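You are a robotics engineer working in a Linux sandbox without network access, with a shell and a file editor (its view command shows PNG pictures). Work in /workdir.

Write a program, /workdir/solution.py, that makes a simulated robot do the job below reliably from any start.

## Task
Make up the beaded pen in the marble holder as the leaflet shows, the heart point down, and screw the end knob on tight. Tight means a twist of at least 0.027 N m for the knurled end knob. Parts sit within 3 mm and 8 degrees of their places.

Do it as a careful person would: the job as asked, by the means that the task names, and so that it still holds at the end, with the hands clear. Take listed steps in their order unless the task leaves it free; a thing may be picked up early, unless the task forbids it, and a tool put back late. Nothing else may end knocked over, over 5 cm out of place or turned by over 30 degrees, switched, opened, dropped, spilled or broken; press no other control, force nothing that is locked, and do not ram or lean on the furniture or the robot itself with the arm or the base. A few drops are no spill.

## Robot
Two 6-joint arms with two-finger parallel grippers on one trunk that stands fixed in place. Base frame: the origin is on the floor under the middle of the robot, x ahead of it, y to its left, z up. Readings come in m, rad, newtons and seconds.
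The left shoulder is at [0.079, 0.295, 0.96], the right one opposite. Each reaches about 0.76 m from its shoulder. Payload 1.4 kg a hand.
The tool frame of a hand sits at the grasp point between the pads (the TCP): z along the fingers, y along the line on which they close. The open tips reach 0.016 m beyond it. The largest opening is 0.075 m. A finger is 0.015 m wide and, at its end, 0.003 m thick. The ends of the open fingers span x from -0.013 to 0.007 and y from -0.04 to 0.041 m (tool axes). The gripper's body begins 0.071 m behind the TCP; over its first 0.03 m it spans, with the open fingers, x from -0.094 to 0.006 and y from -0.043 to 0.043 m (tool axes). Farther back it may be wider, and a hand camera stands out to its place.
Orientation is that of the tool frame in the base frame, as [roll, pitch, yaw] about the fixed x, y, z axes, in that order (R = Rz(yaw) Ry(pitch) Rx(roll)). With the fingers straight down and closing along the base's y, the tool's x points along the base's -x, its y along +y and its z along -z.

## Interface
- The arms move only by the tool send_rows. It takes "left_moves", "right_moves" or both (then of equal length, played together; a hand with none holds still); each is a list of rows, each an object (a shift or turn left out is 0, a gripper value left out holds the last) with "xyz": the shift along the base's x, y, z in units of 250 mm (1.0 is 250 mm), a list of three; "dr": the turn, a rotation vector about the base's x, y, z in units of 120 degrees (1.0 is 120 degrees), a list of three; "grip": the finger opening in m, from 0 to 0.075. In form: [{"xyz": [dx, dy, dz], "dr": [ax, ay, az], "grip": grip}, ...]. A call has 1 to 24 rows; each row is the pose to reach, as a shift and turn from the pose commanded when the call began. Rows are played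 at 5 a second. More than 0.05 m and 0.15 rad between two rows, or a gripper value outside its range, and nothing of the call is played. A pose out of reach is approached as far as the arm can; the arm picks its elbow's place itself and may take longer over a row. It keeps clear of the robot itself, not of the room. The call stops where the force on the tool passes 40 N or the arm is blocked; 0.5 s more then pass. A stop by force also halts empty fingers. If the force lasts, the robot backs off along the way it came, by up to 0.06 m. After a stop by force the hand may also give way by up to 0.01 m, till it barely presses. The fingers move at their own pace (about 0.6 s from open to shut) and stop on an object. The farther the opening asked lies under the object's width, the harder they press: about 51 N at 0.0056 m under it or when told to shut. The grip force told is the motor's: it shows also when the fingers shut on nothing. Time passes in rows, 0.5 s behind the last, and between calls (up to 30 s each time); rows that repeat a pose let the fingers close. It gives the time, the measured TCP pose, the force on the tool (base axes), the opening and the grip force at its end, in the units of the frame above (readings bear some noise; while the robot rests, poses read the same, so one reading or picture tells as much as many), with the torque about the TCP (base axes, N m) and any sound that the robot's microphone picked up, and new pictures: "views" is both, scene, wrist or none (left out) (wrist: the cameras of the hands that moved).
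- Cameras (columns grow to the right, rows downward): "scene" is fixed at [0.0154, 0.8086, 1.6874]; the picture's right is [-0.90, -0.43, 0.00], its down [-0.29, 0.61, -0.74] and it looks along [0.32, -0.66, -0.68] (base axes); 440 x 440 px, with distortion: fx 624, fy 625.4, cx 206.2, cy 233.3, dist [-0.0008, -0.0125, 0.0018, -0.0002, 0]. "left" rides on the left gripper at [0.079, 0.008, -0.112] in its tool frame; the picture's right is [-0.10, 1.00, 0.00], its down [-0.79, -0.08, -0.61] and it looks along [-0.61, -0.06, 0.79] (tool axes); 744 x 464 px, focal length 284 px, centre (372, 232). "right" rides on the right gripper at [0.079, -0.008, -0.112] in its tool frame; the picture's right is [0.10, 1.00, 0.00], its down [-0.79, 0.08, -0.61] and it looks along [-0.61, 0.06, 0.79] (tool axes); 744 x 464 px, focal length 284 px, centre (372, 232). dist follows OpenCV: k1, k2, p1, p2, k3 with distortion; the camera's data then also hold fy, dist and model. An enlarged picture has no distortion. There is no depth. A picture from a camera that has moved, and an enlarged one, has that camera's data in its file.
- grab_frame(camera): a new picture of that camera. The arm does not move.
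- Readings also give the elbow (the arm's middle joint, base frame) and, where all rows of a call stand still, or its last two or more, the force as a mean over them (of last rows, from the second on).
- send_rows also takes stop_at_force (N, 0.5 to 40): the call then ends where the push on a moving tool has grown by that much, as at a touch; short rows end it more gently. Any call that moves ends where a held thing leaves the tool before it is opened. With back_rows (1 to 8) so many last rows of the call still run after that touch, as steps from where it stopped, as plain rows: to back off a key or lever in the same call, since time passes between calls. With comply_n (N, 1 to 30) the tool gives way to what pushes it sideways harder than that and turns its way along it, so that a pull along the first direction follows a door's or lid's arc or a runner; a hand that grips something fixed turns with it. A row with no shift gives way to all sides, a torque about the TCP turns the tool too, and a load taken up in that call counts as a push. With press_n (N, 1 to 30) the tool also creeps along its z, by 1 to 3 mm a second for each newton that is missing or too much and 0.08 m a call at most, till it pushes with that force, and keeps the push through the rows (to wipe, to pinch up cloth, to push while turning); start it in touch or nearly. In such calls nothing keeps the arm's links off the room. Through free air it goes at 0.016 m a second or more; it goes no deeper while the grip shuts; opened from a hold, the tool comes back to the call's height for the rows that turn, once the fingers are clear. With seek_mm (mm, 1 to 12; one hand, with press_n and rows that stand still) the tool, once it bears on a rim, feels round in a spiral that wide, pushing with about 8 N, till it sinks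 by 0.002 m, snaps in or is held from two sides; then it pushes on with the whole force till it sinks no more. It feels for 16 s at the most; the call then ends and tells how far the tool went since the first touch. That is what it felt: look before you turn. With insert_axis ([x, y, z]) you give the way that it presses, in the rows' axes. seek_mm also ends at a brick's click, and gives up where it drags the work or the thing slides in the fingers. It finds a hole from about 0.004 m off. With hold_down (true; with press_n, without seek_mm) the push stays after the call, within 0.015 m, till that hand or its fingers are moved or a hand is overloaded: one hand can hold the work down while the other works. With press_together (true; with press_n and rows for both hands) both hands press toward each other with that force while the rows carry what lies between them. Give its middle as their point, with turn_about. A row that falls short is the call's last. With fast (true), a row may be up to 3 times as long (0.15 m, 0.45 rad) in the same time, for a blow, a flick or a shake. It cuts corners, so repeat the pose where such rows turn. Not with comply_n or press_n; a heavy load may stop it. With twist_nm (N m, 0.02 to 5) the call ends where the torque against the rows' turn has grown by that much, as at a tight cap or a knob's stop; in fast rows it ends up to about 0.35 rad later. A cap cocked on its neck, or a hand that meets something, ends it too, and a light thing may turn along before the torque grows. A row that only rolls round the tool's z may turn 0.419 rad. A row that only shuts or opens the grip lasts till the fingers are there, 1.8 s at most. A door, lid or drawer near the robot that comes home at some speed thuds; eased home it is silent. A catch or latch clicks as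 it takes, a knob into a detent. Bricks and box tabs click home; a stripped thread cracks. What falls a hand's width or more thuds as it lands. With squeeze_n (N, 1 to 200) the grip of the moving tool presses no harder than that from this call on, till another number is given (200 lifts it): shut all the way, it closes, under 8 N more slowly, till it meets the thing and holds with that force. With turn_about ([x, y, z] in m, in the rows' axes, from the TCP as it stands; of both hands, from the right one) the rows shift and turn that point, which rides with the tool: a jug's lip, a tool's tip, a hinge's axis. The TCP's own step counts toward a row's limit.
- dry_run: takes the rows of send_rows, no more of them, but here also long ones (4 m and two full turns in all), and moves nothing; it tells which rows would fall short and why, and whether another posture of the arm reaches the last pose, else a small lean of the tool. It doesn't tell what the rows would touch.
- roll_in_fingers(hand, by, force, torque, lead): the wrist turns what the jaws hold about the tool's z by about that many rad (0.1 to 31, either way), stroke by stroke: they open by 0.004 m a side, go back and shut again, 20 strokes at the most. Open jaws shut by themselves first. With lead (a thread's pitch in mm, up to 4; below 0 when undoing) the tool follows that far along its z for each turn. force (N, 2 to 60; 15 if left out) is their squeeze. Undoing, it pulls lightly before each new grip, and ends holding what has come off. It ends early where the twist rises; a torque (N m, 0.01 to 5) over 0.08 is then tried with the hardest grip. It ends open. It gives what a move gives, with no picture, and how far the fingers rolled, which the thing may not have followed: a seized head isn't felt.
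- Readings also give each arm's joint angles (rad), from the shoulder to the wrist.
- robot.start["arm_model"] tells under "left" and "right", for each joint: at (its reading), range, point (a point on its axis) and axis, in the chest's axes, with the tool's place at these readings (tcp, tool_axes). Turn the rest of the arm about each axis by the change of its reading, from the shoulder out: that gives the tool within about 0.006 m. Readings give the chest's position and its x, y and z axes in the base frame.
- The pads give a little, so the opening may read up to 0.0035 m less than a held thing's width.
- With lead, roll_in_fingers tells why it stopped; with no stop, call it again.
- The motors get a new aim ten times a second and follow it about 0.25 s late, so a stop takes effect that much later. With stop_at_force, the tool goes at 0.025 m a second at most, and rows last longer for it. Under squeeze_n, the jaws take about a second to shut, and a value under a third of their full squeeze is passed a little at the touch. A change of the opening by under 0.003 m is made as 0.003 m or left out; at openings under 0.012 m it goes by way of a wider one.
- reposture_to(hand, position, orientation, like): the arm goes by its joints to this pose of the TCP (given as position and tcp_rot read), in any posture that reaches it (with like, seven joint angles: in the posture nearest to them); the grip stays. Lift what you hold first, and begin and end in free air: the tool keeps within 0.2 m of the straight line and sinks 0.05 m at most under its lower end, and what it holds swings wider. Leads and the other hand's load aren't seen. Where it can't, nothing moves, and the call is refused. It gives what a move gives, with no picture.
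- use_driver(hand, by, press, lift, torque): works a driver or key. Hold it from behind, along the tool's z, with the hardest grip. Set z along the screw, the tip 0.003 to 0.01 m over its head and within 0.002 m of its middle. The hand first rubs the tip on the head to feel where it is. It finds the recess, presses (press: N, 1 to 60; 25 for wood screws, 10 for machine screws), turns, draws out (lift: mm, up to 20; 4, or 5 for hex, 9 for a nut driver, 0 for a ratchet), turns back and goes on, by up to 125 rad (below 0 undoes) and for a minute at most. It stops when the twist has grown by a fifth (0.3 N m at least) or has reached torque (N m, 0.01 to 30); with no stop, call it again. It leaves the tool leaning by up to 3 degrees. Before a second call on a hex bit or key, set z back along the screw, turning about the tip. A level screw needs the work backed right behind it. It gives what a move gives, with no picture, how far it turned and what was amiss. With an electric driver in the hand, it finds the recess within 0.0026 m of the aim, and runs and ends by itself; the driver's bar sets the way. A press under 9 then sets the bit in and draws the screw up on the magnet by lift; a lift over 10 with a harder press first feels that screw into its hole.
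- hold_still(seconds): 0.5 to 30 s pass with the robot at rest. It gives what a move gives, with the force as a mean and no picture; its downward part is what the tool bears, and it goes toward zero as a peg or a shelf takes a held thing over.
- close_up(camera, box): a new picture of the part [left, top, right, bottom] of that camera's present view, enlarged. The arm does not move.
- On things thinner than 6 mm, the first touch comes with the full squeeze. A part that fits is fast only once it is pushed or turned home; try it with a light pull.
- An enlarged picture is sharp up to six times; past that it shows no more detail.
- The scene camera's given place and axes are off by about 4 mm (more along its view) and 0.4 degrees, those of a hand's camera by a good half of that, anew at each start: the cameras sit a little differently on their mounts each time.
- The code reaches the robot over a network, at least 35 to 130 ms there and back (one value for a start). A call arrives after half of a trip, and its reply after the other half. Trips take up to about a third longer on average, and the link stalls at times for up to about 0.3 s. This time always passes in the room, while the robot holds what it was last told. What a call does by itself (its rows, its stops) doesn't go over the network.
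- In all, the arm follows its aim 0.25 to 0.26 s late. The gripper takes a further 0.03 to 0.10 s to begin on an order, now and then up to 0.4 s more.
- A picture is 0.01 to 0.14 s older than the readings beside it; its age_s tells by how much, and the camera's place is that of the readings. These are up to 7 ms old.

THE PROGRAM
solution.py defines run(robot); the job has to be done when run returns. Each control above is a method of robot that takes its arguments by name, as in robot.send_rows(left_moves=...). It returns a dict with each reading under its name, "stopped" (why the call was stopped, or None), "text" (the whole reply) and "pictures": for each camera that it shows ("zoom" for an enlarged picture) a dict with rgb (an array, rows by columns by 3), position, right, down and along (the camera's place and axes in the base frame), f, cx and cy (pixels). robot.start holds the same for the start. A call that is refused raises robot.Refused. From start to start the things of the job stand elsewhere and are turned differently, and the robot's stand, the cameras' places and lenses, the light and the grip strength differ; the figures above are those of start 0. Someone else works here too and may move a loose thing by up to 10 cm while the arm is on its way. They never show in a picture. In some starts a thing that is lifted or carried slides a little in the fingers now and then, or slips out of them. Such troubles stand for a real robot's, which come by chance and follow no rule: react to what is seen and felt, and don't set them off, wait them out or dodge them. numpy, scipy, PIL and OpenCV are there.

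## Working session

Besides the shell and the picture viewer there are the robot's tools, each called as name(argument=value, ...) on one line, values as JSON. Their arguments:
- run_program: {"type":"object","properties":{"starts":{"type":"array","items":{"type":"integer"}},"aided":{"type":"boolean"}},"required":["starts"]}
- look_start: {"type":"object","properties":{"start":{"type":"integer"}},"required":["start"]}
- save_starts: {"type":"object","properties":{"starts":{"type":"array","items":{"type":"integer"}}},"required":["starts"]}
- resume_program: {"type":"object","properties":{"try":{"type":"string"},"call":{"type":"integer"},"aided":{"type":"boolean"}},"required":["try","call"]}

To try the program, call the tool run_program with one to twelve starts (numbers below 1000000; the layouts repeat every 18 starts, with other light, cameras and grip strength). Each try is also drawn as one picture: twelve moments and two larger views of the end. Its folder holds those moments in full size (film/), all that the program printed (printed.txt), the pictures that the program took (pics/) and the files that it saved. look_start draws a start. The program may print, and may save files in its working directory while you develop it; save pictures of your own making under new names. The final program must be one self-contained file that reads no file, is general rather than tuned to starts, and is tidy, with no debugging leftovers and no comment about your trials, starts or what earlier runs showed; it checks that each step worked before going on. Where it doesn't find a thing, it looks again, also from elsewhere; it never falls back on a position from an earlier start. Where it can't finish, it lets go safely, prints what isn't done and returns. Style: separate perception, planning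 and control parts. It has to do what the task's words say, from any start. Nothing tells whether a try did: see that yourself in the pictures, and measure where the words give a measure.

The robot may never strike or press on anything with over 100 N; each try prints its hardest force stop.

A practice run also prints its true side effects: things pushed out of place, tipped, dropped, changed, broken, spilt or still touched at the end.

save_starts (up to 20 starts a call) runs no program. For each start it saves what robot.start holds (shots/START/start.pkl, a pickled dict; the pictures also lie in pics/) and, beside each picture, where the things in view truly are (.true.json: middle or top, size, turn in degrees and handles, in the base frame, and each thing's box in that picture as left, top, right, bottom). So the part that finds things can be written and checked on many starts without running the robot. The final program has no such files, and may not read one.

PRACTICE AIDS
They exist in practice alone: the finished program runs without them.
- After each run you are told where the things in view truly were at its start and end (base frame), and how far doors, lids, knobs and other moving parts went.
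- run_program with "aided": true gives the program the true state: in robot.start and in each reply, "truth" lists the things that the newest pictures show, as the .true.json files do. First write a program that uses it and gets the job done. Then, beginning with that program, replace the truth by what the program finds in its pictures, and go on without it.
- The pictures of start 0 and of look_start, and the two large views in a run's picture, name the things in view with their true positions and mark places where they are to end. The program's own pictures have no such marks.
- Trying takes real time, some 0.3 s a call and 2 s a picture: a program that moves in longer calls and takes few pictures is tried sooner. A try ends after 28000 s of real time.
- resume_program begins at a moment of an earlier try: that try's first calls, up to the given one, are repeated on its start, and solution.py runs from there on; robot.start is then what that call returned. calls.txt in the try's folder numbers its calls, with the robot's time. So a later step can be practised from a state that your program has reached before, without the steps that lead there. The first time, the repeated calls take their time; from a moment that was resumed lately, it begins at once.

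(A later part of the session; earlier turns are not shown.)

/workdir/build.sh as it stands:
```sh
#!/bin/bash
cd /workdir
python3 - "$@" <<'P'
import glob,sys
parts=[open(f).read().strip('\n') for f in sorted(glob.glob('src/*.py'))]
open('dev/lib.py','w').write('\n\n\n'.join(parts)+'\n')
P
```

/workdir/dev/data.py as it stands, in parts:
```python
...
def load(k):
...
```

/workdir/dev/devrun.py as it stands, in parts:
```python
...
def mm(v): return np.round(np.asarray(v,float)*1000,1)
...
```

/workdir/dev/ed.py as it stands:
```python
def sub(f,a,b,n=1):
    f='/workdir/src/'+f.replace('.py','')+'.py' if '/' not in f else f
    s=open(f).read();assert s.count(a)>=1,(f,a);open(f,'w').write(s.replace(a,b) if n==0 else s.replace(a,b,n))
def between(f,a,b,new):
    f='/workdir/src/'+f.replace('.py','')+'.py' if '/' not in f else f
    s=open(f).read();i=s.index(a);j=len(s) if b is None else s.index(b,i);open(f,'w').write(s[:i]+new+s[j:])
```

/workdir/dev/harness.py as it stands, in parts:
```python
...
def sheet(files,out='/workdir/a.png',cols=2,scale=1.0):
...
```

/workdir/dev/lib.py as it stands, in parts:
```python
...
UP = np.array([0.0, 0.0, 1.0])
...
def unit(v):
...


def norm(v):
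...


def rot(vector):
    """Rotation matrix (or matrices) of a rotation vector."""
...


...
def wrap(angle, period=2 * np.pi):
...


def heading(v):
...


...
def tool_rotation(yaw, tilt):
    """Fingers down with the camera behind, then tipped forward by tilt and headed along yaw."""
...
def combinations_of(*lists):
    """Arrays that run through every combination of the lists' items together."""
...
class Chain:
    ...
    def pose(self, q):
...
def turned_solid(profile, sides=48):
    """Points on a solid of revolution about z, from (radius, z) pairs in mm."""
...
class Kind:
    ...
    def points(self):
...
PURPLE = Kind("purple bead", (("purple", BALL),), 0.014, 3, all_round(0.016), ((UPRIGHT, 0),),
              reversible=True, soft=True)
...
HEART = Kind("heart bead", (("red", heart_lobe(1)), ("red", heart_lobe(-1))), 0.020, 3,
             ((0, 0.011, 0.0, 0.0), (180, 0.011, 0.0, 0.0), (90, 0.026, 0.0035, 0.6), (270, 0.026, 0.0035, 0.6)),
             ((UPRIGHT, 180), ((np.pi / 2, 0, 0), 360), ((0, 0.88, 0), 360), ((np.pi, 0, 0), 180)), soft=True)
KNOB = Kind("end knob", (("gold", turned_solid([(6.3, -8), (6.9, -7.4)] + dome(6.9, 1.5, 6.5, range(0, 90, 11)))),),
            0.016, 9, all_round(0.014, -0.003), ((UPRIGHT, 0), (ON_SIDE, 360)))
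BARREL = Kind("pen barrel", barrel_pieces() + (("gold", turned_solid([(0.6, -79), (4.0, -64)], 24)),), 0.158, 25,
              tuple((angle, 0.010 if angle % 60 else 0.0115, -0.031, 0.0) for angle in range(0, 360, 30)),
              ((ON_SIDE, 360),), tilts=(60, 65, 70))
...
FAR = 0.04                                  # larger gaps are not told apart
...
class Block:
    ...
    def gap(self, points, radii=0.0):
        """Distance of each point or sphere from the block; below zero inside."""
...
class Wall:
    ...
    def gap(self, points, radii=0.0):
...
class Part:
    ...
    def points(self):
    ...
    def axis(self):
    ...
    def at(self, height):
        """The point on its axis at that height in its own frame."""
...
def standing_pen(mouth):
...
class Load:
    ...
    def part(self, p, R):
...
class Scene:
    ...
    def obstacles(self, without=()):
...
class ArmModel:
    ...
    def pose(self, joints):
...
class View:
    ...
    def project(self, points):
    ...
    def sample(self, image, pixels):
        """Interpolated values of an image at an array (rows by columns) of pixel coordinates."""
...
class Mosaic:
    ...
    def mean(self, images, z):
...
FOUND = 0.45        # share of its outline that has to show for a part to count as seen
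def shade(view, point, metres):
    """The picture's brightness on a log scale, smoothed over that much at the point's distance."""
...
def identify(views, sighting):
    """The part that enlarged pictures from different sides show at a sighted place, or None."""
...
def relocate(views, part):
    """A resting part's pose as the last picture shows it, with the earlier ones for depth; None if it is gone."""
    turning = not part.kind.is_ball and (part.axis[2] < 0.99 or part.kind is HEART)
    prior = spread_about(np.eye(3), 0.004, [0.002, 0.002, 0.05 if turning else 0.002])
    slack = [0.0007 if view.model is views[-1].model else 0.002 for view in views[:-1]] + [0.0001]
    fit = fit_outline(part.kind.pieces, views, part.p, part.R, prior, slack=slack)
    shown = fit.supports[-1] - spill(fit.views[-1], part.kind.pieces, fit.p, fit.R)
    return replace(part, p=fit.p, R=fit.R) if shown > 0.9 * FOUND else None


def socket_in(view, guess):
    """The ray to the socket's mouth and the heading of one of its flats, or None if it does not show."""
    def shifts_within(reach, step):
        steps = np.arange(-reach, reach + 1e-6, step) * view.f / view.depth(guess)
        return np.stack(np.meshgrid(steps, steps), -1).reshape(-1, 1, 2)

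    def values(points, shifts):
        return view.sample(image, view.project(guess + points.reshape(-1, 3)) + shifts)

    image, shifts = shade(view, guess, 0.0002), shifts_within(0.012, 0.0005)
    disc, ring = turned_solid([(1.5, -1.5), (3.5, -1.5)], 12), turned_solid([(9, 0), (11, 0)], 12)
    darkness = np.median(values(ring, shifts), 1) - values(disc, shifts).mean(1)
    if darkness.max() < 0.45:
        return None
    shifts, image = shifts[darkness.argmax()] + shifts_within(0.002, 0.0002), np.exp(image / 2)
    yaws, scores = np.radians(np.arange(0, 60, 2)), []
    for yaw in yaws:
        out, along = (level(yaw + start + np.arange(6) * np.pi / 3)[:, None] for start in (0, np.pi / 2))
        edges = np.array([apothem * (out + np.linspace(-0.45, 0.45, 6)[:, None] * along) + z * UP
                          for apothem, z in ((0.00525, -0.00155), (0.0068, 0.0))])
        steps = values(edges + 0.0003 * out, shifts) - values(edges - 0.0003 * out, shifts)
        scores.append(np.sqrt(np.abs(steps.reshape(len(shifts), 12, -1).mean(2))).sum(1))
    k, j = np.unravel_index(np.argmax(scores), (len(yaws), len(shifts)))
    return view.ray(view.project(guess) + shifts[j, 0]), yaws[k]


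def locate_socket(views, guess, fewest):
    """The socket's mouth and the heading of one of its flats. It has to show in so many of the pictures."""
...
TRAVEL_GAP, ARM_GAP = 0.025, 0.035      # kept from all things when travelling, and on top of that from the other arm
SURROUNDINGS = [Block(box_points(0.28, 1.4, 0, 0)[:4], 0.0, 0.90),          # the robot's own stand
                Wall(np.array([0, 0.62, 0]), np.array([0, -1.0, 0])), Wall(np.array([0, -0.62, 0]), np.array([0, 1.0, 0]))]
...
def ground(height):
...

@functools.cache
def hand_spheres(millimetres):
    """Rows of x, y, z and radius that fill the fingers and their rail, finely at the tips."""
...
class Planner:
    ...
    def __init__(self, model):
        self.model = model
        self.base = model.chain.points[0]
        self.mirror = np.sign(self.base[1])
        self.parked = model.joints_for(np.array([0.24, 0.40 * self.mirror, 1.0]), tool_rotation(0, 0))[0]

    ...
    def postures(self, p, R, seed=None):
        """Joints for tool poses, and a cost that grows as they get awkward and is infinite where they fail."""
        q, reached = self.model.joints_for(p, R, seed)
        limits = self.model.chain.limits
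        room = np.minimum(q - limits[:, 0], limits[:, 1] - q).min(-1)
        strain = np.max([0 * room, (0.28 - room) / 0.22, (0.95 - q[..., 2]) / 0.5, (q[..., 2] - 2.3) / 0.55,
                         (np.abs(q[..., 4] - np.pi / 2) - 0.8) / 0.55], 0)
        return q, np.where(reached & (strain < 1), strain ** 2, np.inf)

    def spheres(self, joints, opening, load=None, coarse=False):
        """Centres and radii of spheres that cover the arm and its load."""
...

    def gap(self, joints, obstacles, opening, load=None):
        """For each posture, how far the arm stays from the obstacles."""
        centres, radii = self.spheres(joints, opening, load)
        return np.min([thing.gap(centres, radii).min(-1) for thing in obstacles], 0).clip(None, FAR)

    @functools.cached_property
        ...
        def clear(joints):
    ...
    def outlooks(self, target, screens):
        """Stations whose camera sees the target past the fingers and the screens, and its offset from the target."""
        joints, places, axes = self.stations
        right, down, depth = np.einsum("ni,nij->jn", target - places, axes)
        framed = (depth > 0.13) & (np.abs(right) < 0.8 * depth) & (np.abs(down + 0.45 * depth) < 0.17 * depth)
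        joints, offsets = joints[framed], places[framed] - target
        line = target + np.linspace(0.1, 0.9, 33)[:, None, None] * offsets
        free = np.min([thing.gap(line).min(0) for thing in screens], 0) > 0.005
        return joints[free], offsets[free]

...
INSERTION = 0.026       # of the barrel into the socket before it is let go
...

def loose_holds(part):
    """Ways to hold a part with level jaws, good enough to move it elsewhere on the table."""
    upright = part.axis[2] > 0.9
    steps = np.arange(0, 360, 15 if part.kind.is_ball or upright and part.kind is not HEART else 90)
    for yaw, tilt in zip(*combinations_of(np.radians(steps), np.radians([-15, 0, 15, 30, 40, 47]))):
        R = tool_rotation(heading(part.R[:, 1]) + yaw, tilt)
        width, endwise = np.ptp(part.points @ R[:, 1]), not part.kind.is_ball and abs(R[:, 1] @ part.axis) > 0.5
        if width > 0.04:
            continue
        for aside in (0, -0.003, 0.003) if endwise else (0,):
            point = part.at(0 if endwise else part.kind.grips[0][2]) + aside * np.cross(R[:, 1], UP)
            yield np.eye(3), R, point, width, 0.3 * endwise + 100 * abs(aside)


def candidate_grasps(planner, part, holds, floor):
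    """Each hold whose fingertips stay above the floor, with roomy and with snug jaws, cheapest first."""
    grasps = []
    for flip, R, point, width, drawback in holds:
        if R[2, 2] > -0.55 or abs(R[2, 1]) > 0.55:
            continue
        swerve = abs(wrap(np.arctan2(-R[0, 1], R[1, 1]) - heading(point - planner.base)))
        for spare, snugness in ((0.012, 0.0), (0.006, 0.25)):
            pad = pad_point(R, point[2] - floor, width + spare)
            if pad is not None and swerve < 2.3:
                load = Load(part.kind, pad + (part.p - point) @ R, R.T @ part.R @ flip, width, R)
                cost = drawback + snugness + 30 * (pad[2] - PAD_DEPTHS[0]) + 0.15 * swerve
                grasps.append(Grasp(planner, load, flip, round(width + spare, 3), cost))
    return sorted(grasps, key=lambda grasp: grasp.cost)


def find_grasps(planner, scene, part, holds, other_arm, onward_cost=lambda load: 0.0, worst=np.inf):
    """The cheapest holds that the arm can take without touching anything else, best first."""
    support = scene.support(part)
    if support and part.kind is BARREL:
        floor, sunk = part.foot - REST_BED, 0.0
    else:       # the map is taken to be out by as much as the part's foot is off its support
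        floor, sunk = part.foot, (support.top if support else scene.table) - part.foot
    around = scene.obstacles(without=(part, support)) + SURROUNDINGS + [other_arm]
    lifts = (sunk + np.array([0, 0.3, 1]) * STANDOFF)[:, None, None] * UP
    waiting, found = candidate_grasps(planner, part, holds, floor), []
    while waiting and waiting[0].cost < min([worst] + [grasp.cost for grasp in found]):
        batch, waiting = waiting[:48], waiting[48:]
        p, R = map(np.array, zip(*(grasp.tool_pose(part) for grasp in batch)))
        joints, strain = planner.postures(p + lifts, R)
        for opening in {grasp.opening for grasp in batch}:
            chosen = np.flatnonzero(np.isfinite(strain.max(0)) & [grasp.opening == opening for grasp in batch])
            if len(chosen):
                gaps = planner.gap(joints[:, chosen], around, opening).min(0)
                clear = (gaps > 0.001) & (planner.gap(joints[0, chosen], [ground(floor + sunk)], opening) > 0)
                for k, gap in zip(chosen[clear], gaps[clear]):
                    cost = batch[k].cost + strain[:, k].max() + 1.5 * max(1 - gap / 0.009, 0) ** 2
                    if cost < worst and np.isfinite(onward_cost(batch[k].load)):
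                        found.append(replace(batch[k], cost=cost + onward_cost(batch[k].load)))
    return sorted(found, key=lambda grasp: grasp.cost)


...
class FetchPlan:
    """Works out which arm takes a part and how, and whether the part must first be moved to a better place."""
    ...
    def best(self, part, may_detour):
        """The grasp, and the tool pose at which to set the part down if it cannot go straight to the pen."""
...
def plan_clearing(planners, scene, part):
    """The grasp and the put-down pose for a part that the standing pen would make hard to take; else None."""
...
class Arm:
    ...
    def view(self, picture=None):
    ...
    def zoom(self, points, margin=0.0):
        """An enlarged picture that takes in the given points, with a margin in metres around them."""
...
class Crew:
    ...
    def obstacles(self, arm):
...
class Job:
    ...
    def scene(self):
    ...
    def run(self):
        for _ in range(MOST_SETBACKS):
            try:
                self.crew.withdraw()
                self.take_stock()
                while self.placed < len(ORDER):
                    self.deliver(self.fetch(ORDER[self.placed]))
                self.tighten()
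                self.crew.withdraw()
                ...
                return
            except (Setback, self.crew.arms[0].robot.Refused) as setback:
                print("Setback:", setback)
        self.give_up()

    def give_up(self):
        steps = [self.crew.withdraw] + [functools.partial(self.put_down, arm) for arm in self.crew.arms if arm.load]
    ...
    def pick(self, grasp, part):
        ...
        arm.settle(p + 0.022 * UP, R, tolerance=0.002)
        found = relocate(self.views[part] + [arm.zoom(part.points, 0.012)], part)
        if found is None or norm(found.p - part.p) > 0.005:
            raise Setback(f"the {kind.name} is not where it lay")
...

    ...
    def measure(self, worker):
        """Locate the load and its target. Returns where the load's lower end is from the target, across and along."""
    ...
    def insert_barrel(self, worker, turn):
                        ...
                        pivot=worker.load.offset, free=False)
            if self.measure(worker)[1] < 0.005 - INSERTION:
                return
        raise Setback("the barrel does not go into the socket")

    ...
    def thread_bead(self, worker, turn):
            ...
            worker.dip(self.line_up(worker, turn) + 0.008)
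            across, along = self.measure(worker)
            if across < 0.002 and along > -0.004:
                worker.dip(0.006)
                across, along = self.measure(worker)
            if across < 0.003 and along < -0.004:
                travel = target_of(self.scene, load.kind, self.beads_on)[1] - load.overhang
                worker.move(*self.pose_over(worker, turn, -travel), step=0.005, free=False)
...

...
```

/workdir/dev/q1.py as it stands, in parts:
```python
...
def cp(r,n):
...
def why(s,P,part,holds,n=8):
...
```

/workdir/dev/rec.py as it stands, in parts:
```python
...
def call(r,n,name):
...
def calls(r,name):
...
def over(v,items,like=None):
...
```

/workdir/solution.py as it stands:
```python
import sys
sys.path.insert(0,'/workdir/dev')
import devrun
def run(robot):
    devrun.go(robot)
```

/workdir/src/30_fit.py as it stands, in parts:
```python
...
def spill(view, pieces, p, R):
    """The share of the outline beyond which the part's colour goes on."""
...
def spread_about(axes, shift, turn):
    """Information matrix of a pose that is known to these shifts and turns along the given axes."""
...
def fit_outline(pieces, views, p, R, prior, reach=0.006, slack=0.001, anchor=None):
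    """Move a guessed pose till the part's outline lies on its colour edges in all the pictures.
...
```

```bash
cd /workdir/dev; export OMP_NUM_THREADS=1; cat ../src/30_fit.py; cat > q4.py <<'E'
from rec import *
V,a,k,T=call('40.48',255,'relocate');part=a[0]
prior = spread_about(np.eye(3), 0.004, [0.002, 0.002, 0.05])
fit = fit_outline(part.kind.pieces, V, part.p, part.R, prior, slack=[0.0007,0.0007,0.0001])
print(fit.supports,mm(fit.p-part.p),spill(fit.views[-1], part.kind.pieces, fit.p, fit.R),part.R.round(2))
v=fit.views[-1]
sheet([over(v,[(part.kind.pieces,fit.p,fit.R)]),over(v,[(part.kind.pieces,fit.p,fit.R)],like='pink'),over(fit.views[1],[(part.kind.pieces,fit.p,fit.R)]),over(fit.views[0],[(part.kind.pieces,fit.p,fit.R)])],scale=1.3)
E
python3 q4.py
```

```text
# =============================================================================
# Perception: fitting a part's outline
# =============================================================================

CHROMAS = {"purple": (0.20, -0.38), "green": (-0.36, 0.22), "red": (1.0, -0.22), "pink": (0.45, -0.15),
           "wood": (0.25, 0.40)}


def chroma(rgb):
    """Log ratios red to green and green to blue, which shading leaves alone."""
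    logs = np.log(np.asarray(rgb, np.float32) + 10)
    return logs[..., :2] - logs[..., 1:]


def likeness(view, colour):
    """For each pixel, from 0 to 1, how much it has the colour."""
    if colour == "dark" and colour not in view.cache:
        view.cache[colour] = np.clip(np.log(160 / (view.rgb.max(2).astype(np.float32) + 1)), 0, 1.2)
    if colour not in view.cache:
        warm, yellow = np.moveaxis(chroma(view.rgb) - view.model.white, -1, 0)
        if colour == "gold":
            value = (yellow - 0.33 - 1.5 * np.maximum(np.abs(warm - 0.22) - 0.15, 0)) / 0.35
        else:
            x, y = np.array(CHROMAS[colour]) / np.sum(np.square(CHROMAS[colour]))
            along, across = x * warm + y * yellow, np.abs(x * yellow - y * warm)
            value = (along - 1.2 * np.maximum(across - 0.15, 0) - 0.2) / 0.5
            if colour == "pink":
                value = np.minimum(value, (2.0 - along) / 0.4)
        value = np.clip(value, 0, 1).astype(np.float32)
        view.cache[colour] = with_glints(view, value) if colour == "gold" else value
    return view.cache[colour]


def with_glints(view, metal):
    """The likeness of a metal, with the narrow white glints on it filled in."""
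    def disc(angle):
        return cv2.getStructuringElement(cv2.MORPH_ELLIPSE, (int(angle * view.f) | 1,) * 2)

    glints = cv2.morphologyEx((view.rgb[..., :2].min(2) > 235).astype(np.uint8), cv2.MORPH_TOPHAT, disc(0.016))
    beside = cv2.dilate((metal > 0.6).astype(np.uint8), disc(0.026))
    return cv2.morphologyEx(np.maximum(metal, glints & beside), cv2.MORPH_CLOSE, disc(0.006))


def hidden(view, points, solids):
    """Whether one of the convex solids, given by their face planes, lies between the camera and each point."""
    covered = np.zeros(len(points), bool)
    for planes in solids:
        start = planes[:, :3] @ view.place + planes[:, 3]
        rate = (points - view.place) @ planes[:, :3].T
        crossing = -start / np.where(np.abs(rate) < 1e-9, 1e-9, rate)
        enters = np.where(rate < 0, crossing, 0).max(1)
        leaves = np.where(rate >= 0, crossing, 1).min(1)
        covered |= np.maximum(enters, 0) < np.minimum(leaves, 1)
    return covered


def hand_solids(view):
    """Face planes of the hands as they stood when the picture was taken."""
    if "hands" not in view.cache:
        view.cache["hands"] = [ConvexHull(p + piece @ R.T).equations - [0, 0, 0, 0.0004]
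                               for p, R, opening in view.hands for piece in hand_pieces(opening)]
    return view.cache["hands"]


def outline(view, pieces, p, R):
    """Samples along the visible outline of each piece: colour, points, pixels and outward normals.

    A piece without a colour only hides others.
    """
    placed = [p + points @ R.T for _, points in pieces]
    distances = [norm(points.mean(0) - view.place) for points in placed]
    rims = []
    for points in placed:
        pixels = view.project(points)
        order = cv2.convexHull(pixels.astype(np.float32), returnPoints=False).ravel()
        sides = np.roll(pixels[order], -1, 0) - pixels[order]
        rims.append((points[order], pixels[order], sides, unit(sides[:, ::-1] * [1, -1])))
    samples = []
    for k, ((colour, _), (corners, pixels, sides, normals)) in enumerate(zip(pieces, rims)):
        if colour is None:
            continue
        ends = np.r_[0, np.cumsum(norm(sides))]
        count = int(np.clip(ends[-1] / 4, 24, 500))
        at = (np.arange(count) + 0.5) / count * ends[-1]
        side = np.clip(np.searchsorted(ends, at) - 1, 0, len(sides) - 1)
        share = ((at - ends[side]) / np.maximum(np.diff(ends)[side], 1e-9))[:, None]
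        points = corners[side] + share * (np.roll(corners, -1, 0) - corners)[side]
        seen = view.project(points)
        keep = view.inside(seen, 3) & (view.depth(points) > 0.03)
        for other, (_, other_pixels, _, other_normals) in enumerate(rims):
            if other != k and (pieces[other][0] == colour or distances[other] < distances[k]):
                keep &= (seen @ other_normals.T - np.sum(other_pixels * other_normals, 1)).max(1) > 1.0
        if colour != "dark":
            keep[keep] = ~hidden(view, points[keep], hand_solids(view))
        if keep.any():
            samples.append((colour, points[keep], seen[keep], normals[side][keep]))
    return samples


def bulk_in_sight(view, part):
    """How well the visible outline of a held part fixes it sideways, even if it sits a little deeper in the fingers."""
    deeper = part.p - 0.002 * view.other_hand[1][:, 2]
    sideways = unit(view.project(deeper + 0.001 * np.cross(view.place - deeper, UP)) - view.project(deeper))
    facing = np.concatenate([[0.0]] + [normals @ sideways for *_, normals in outline(view, part.kind.pieces, deeper, part.R)])
    return np.sum(facing ** 2) ** 0.5 + 0.5 * min(np.sum(facing.clip(0) ** 2), np.sum(facing.clip(None, 0) ** 2)) ** 0.5 \
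        + 0.1 * min(len(facing), 24)


def find_steps(view, image, pixels, normals, reach, window):
    """Along each normal: how far off the image falls most clearly, and by how much. Lengths are in pixels."""
    step = max(0.5, min(reach, window) / 6)
    half, span = int(np.ceil(reach / step)), max(2, int(round(window / step)))
    offsets = (np.arange(-half - span, half + span) + 0.5) * step
    values = view.sample(image, pixels[:, None] + offsets[:, None] * normals[:, None])
    sums = np.hstack([np.zeros((len(values), 1)), np.cumsum(values, 1)])
    falls = (2 * sums[:, span:-span] - sums[:, :-2 * span] - sums[:, 2 * span:]) / span
    places = np.arange(-half, half + 1) * step
    best = np.clip(np.argmax(falls * (1 - 0.4 * (places / places[-1]) ** 2), 1), 1, 2 * half - 1)
    before, peak, after = (falls[np.arange(len(falls)), best + k] for k in (-1, 0, 1))
    between = np.clip(0.5 * (after - before) / np.maximum(2 * peak - before - after, 1e-3), -1, 1)
    return places[best] + between * step, peak


def best_displacement(view, pieces, p, R, reach):
    """The camera's displacement, within about reach, at which the outline finds most of its colour edge."""
    scale = view.f / max(view.depth(p), 0.05)
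    steps = np.arange(-reach, reach + 1e-6, 0.0005) * scale
    shifts = np.stack(np.meshgrid(steps, steps), -1).reshape(-1, 1, 2)
    scores, count = np.zeros(len(shifts)), 0
    for colour, _, pixels, normals in outline(view, pieces, p, R):
        image = cv2.GaussianBlur(likeness(view, colour), None, 0.0003 * scale)
        every = max(1, len(pixels) // 40)
        inner, outer = (view.sample(image, shifts + (pixels + side * 0.0006 * scale * normals)[::every])
                        for side in (-1, 1))
        scores += every * np.clip(inner - 2 * outer, -0.2, 0.5).sum(1)
        count += len(pixels)
    shift = shifts[np.argmax(scores - 0.04 * count * (norm(shifts[:, 0]) / steps[-1]) ** 2), 0]
    return p - view.place - norm(p - view.place) * view.ray(view.project(p) + shift)


def spill(view, pieces, p, R):
    """The share of the outline beyond which the part's colour goes on."""
    beyond = [view.sample(likeness(view, colour),
                          (pixels + 0.0015 * view.f / view.depth(points)[:, None] * normals)[None])[0] > 0.5
              for colour, points, pixels, normals in outline(view, pieces, p, R)]
    return float(np.mean(np.concatenate(beyond))) if beyond else 0.0


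@dataclass
class Fit:
    p: np.ndarray
    R: np.ndarray
    support: float          # share of the visible outline that the pictures bear out
    supports: list          # the same for each picture
    views: list             # the pictures, displaced so that they agree


def information(axes, spread):
    """Information matrix of a vector that is known to these spreads along the given axes."""
    return axes @ np.diag(np.broadcast_to(spread, 3) ** -2.0) @ axes.T


def spread_about(axes, shift, turn):
    """Information matrix of a pose that is known to these shifts and turns along the given axes."""
    return block_diag(information(axes, shift), information(axes, turn))


def fit_outline(pieces, views, p, R, prior, reach=0.006, slack=0.001, anchor=None):
    """Move a guessed pose till the part's outline lies on its colour edges in all the pictures.

    prior is the guess's information matrix. Each camera may be out of place by about slack, and by more along its
    line of sight to the anchor. Blur and shading may make the part look a little fatter or leaner in each picture.
    """
    guess_p, guess_R, swell = p, R, 0.0002
    flaws = np.array([(*best_displacement(view, pieces, p, R, reach), 0.0) for view in views])
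    for view, spread in zip(views, np.broadcast_to(slack, len(views))):
        camera = (information(np.eye(3), spread) if anchor is None
                  else information(frame_around(anchor - view.place), [spread, spread, 0.004]))
        prior = block_diag(prior, camera, swell ** -2)
    for search in (0.002, 0.002, 0.0016, 0.0012, 0.001, 0.0008, 0.0008):
        normal, pull = prior.copy(), -prior @ np.r_[p - guess_p, rotvec(R @ guess_R.T), flaws.ravel()]
        agreeing, seen = np.zeros(len(views)), np.zeros(len(views))
        for k, view in enumerate(views):
            scale, moved = view.f / max(view.depth(p), 0.05), view.displaced(flaws[k, :3])
            for colour, points, _, normals in outline(view, pieces, p, R):
                pixels = moved.project(points) + flaws[k, 3] * scale * normals
                misses, falls = find_steps(view, likeness(view, colour), pixels, normals,
                                           max(search * scale, 2.5), max(0.0008 * scale, 1.5))
                local = (points - moved.place) @ view.axes
                along = np.column_stack([normals, -np.sum(normals * local[:, :2], 1) / local[:, 2]])
                along = along @ view.axes.T * view.f / local[:, 2:]
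                slopes = np.zeros((len(points), len(pull)))
                slopes[:, :6] = np.hstack([along, np.cross(points - p, along)])
                slopes[:, 6 + 4 * k:9 + 4 * k], slopes[:, 9 + 4 * k] = -along, scale
                tolerance = max(0.3 * search * scale, 1.0)
                weights = np.clip((falls - 0.15) / 0.4, 0, 1) / (1 + (misses / tolerance) ** 2) ** 2
                weights /= 5 * max(0.00015 * scale, 0.8) ** 2
                normal += (slopes.T * weights) @ slopes
                pull += slopes.T @ (weights * misses)
                agreeing[k] += np.sum((falls > 0.25) & (np.abs(misses) < max(0.0005 * scale, 1.3)))
                seen[k] += len(points)
        change = np.linalg.solve(normal, pull)
        p, R, flaws = p + change[:3], rot(change[3:6]) @ R, flaws + change[6:].reshape(-1, 4)
        flaws[:, 3] = np.clip(flaws[:, 3], -2 * swell, 2 * swell)
    supports = agreeing / np.maximum(seen, 12)
    support = float(np.average(supports, weights=np.minimum(seen, 30) + 1e-6))
    return Fit(p, R, support, list(supports), [view.displaced(flaw[:3]) for view, flaw in zip(views, flaws)])
[np.float64(0.5391304347826087), np.float64(0.7088607594936709), np.float64(0.28484848484848485)] [-0.9  0.5  0.5] 0.2727272727272727 [[ 0.1  0.9 -0.5]
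 [ 0.  -0.5 -0.9]
 [-1.   0.1 -0. ]]
```

View /workdir/a.png

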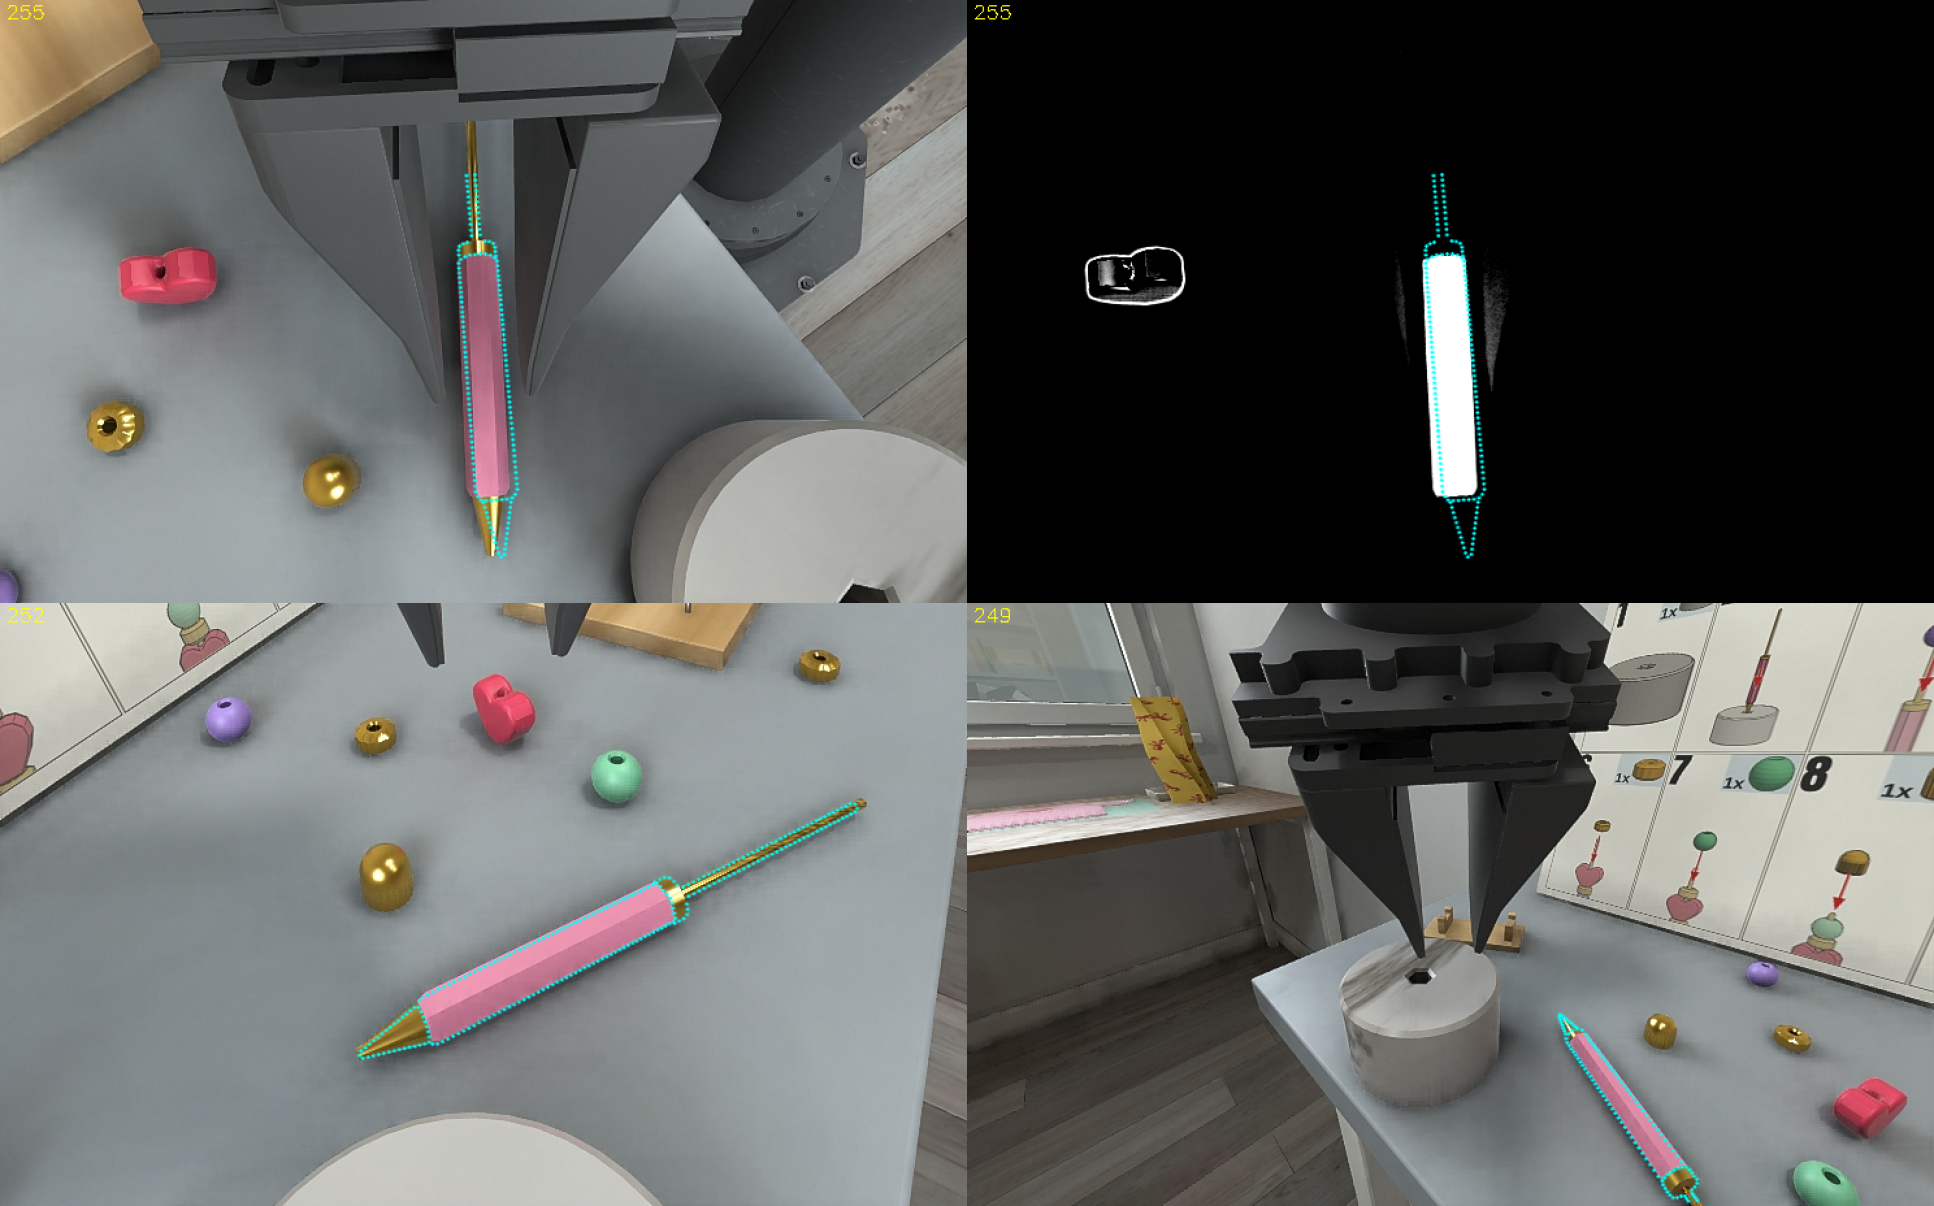

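```bash
cd /workdir/dev; export OMP_NUM_THREADS=1; cat > e2.py <<'E'
from ed import *
between('35_locate','''    prior = spread_about(np.eye(3), 0.004, [0.002, 0.002, 0.05 if turning''','def socket_in','''    slack = [0.0007 if view.model is views[-1].model else 0.002 for view in views[:-1]] + [0.0001]
    for first, rise in ((0, 0.004), (-1, 0.0005)):      # if the pictures disagree, the last one alone has to do
        prior = spread_about(np.eye(3), [0.004, 0.004, rise], [0.002, 0.002, 0.05 if turning else 0.002])
        fit = fit_outline(part.kind.pieces, views[first:], part.p, part.R, prior, slack=slack[first:])
        if fit.supports[-1] - spill(fit.views[-1], part.kind.pieces, fit.p, fit.R) > 0.9 * FOUND:
            return replace(part, p=fit.p, R=fit.R)
    return None


''')
between('35_locate','''    def shifts_within(reach, step):''','''    yaws, scores = np.radians(np.arange(0, 60, 2)), []''','''    def shifts_within(wide, high, step):
        aside, upward = combinations_of(*(np.arange(-reach, reach + 1e-6, step) for reach in (wide, high)))
        offsets = np.outer(aside, across) + np.outer(upward, np.cross(toward, across))
        return (view.project(guess + offsets) - view.project(guess))[:, None]

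    def values(points, shifts):
        return view.sample(image, view.project(guess + points.reshape(-1, 3)) + shifts)

    toward = unit(view.place - guess)
    across = unit(np.cross(UP, toward))
    image, shifts = shade(view, guess, 0.0002), shifts_within(0.012, 0.003 + 0.011 * toward[2], 0.0005)
    disc, ring = turned_solid([(1.5, -1.5), (3.5, -1.5)], 12), turned_solid([(9, 0), (11, 0)], 12)
    darkness = np.percentile(values(ring, shifts), 35, axis=1) - values(disc, shifts).mean(1)
    if darkness.max() < 0.42:
        return None
    shifts, image = shifts[darkness.argmax()] + shifts_within(0.003, 0.002, 0.0002), np.exp(image / 2)
''')
# tight grasps
sub('40_plan','''    def gap(self, joints, obstacles, opening, load=None):
        """For each posture, how far the arm stays from the obstacles."""
        centres, radii = self.spheres(joints, opening, load)
        return np.min([thing.gap(centres, radii).min(-1) for thing in obstacles], 0).clip(None, FAR)
''','''    def gap(self, joints, obstacles, opening, load=None, trim=0.0):
        """For each posture, how far the arm stays from the obstacles, with its spheres made smaller by trim."""
        centres, radii = self.spheres(joints, opening, load)
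        return np.min([thing.gap(centres, np.maximum(radii - trim, 0)).min(-1) for thing in obstacles], 0).clip(None, FAR)
''')
sub('45_grasp','''                clear = (gaps > 0.001) & (planner.gap(joints[0, chosen], [ground(floor + sunk)], opening) > 0)
''','''                clear = (gaps > -SPHERE_MARGIN) & (planner.gap(joints[0, chosen], [ground(floor + sunk)], opening) > 0)
                tight = clear & (gaps < 0.001)
                if tight.any():
                    clear[tight] = planner.gap(joints[:, chosen[tight]], around, opening, trim=SPHERE_MARGIN).min(0) > 0.0005
''')
sub('40_plan','''SURROUNDINGS =''','''SPHERE_MARGIN = 0.004                   # by which the spheres that stand for a hand reach past it, away from the tips
SURROUNDINGS =''')
between('45_grasp','def loose_holds','def candidate_grasps','''def loose_holds(part):
    """Ways to hold a part that are good enough to move it elsewhere on the table."""
    kind, upright = part.kind, part.axis[2] > 0.9
    yaws = np.arange(0, 360, 15 if kind.is_ball or upright and kind is not HEART else 90)
    leans = (0, -10, 10) if kind.is_ball else (0,)
    middle = part.at(kind.grips[0][2] if upright or kind is BARREL else 0.0)
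    for yaw, tilt, lean in np.radians(combinations_of(yaws, (-15, 0, 10, 15, 20, 30, 40, 47), leans)).T:
        R = tool_rotation(heading(part.R[:, 1]) + yaw, tilt) @ rot([lean, 0, 0])
        width, endwise = np.ptp(part.points @ R[:, 1]), not kind.is_ball and abs(R[:, 1] @ part.axis) > 0.5
        if width > 0.04:
            continue
        for aside in (0,) if kind.is_ball or upright else (0, -0.003, 0.003):
            yield np.eye(3), R, middle + aside * np.cross(R[:, 1], UP), width, 0.3 * endwise + 100 * abs(aside) + 2 * abs(lean)


''')
# shunned postures
sub('40_plan','''        self.parked = model''','''        self.shunned = []       # postures in which something went wrong
        self.parked = model''')
sub('40_plan','''        return q, np.where(reached & (strain < 1), strain ** 2, np.inf)
''','''        doubt = sum(np.maximum(1 - norm(q - posture) / 0.5, 0) for posture in self.shunned)
        return q, np.where(reached & (strain < 1), strain ** 2 + doubt, np.inf)
''')
sub('60_job','''                print("Setback:", setback)
        self.give_up()''','''                print("Setback:", setback)
                for arm in self.crew.arms:
                    arm.planner.shunned.append(arm.joints)
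        self.give_up()''')
sub('60_job','''        found = relocate(self.views[part] + [arm.zoom(part.points, 0.012)], part)
        if found is None''','''        view = arm.zoom(part.points, 0.012)
        found = relocate(self.views[part] + [view], part)
        if found is None and sight_gap(part.p, view.place - part.p, self.scene.obstacles(without=self.scene.parts)) < 0:
            found = part
        if found is None''')
sub('40_plan','''        line = target + np.linspace(0.1, 0.9, 33)[:, None, None] * offsets
        free = np.min([thing.gap(line).min(0) for thing in screens], 0) > 0.005
''','''        free = sight_gap(target, offsets, screens) > 0.005
''')
sub('40_plan','''@functools.cache
def hand_spheres''','''def sight_gap(target, offsets, screens):
    """How far the lines of sight to the target, from cameras at those offsets, pass from the screens."""
    line = target + np.multiply.outer(np.linspace(0.1, 0.9, 33), offsets)
    return np.min([thing.gap(line).min(0) for thing in screens], 0)


@functools.cache
def hand_spheres''')
sub('60_job','''            if self.measure(worker)[1] < 0.005 - INSERTION:
                return
''','''            across, along = self.measure(worker)
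            if along < 0.005 - INSERTION:
                return
            if across > 0.005 or along > -0.005:
                break
''')
E
PYTHONPATH=. python3 e2.py; cd ..; ./build.sh; cd dev; cat > q5.py <<'E'
from q1 import *
def fix(j):
    for a in j.crew.arms: a.planner.shunned=[]
j,T=cp('40.45',63);fix(j);s=j.scene;P=j.crew.planners
part=[p for p in s.parts if p.kind is PURPLE][0];t0=time.time()
w=plan_clearing(P,s,part);print(w and (gd(w[0]),mm(w[1][0])),time.time()-t0)
s.pen=standing_pen(s.holder)
try: g,pose=FetchPlan(P,s,0).best(part,True);print(gd(g),pose and mm(pose[0]),time.time()-t0)
except Setback as e: print(e)
for n,m in((335,None),(376,383),(419,424)):
    j,T=cp('40.43',n);fix(j);s=j.scene;P=j.crew.planners;t0=time.time()
    if m:
        V,a,k,T=call('40.43',m,'identify');part=identify(V,*a);s.parts=[p for p in s.parts if p.kind is not KNOB]+[part]
    else: part=[p for p in s.parts if p.kind is KNOB and p.identified][0]
    print(pd(part))
    try: g,pose=FetchPlan(P,s,5).best(part,True);print(gd(g),mm(g.load.offset),pose and mm(pose[0]),time.time()-t0)
    except Setback as e: print(e);why(s,P,part,list(loose_holds(part)),4)
for r in ['38.39','38.41','38.42','38.44']+['40.%d'%k for k in(43,45,46,47,48,49,50,51,52,53)]:
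    out=[];g0=None
    for n in calls(r,'locate_socket')[:3]:
        V,a,k,T=call(r,n,'locate_socket');g=a[0] if g0 is None else g0
        m,y=locate_socket(V,g,1);out.append('%s %d/%d'%(mm(m-g),dg(wrap(y-np.radians(T['marble pen holder'][0]['yaw']),np.pi/3)),sum(socket_in(v,g) is not None for v in V)))
        if g0 is None: g0=m
    print(r,*out)
V,a,k,T=call('40.48',255,'relocate');print(pd(relocate(V,*a)))
E
python3 q5.py
```

```text
('l yaw   2 tilt 15 lean -9 hold-25 w16.0 o28 gz13.8 c1.80', array([415.2,  40. , 754.6])) 5.648454189300537
l yaw -12 tilt 20 lean -9 hold-38 w16.0 o28 gz13.8 c2.75 [415.5  40.  754.8] 8.469218254089355
end knob [ 529.7 -154.   737.8] axlying 13/0 yaw13 
r yaw  13 tilt 15 lean  0 hold104 w13.8 o26 gz11.2 c0.69 [ 4.9  0.  11.2] [398.7 -38.7 752.9] 1.4375524520874023
end knob [ 529.2 -155.8  738.3] axlying 17/0 yaw17 
r yaw  17 tilt 14 lean  0 hold105 w13.8 o26 gz11.2 c1.03 [ 4.9 -0.  11.2] [421.2  41.3 755.1] 2.6725287437438965
end knob [ 528.  -155.1  738.7] axlying 11/0 yaw11 
r yaw  10 tilt 15 lean  0 hold105 w13.8 o26 gz11.2 c0.86 [ 4.9 -0.  11.2] [421.4  41.2 755.1] 2.8513002395629883
38.39 [ 0.3 -0.1 -0.5] -1/2 [-0.8  1.7  0. ] 1/2 [ 0.2 -0.4 -0.4] -2/2
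38.41 [-0.8 -1.2  3.4] 0/2 [ 0.8 -0.1 -2. ] 1/2 [ 1.5  0.6 -1.7] 0/2
38.42 [ 0.7  1.5 -1.5] -10/2 [0.2 0.3 1.3] 2/2 [-0.2  0.3  1.1] -2/2
38.44 [ 0.8 -2.1  0.9] 1/2 [-0.5  0.3 -0. ] 0/2 [-0.2  0.9 -0.6] 0/2
40.43 [-1.5  3.6  2.4] -3/2 [-1.6 -1.6  1.2] 1/2 [-1.1 -1.4  1. ] 4/2
40.45 [-0.3 -3.2  2.1] 1/2 [ 0.1 -0.5 -0.9] 1/1 [ 1.  -1.  -0.6] 1/1
40.46 [ 1.  -1.1  2.4] 0/2 [-0.9  0.9  0.6] -2/2 [-1.1  0.8  0.6] 0/2
40.47 [ 0.3 -1.6  1.6] 2/2 [-0.   1.9 -1.6] -4/2 [-1.1  0.4 -0.7] -1/1
40.48 [ 0.2 -1.2  1. ] 0/2 [ 0.3  0.1 -0.9] 0/2 [-0.5 -0.2 -0.7] -1/1
40.49 [-0.   0.2  0.4] 1/2 [-0.3  0.1 -0.5] -1/2 [-0.2 -0.5 -0.2] -2/2
40.50 [-1.2  0.   2.8] 1/2 [ 0.9 -1.1 -0.5] 2/1 [ 0.2 -0.6 -1.2] 2/1
40.51 [ 0.7 -2.7  2.9] -1/2 [ 0.2  0.8 -0.7] 0/2 [ 0.7 -0.1 -0.7] 0/2
40.52 [-1.4 -0.7  3.9] 0/2 [ 2.2  0.5 -2.9] 0/2 [ 1.6 -0.5 -2.8] 2/2
40.53 [-1.6 -1.7  2.3] -1/2 [-0.8  1.1 -1.2] 0/2 [ 0.6  0.5 -0.9] 0/2
pen barrel [464.7  78.  737.4] axlying -122/-1 yaw0 
```

```bash
cd /workdir; sed -i 's/devrun.go(robot)/devrun.go(robot,setbacks=6)/' solution.py; cat solution.py
```

```text
import sys
sys.path.insert(0,'/workdir/dev')
import devrun
def run(robot):
    devrun.go(robot,setbacks=6)
```

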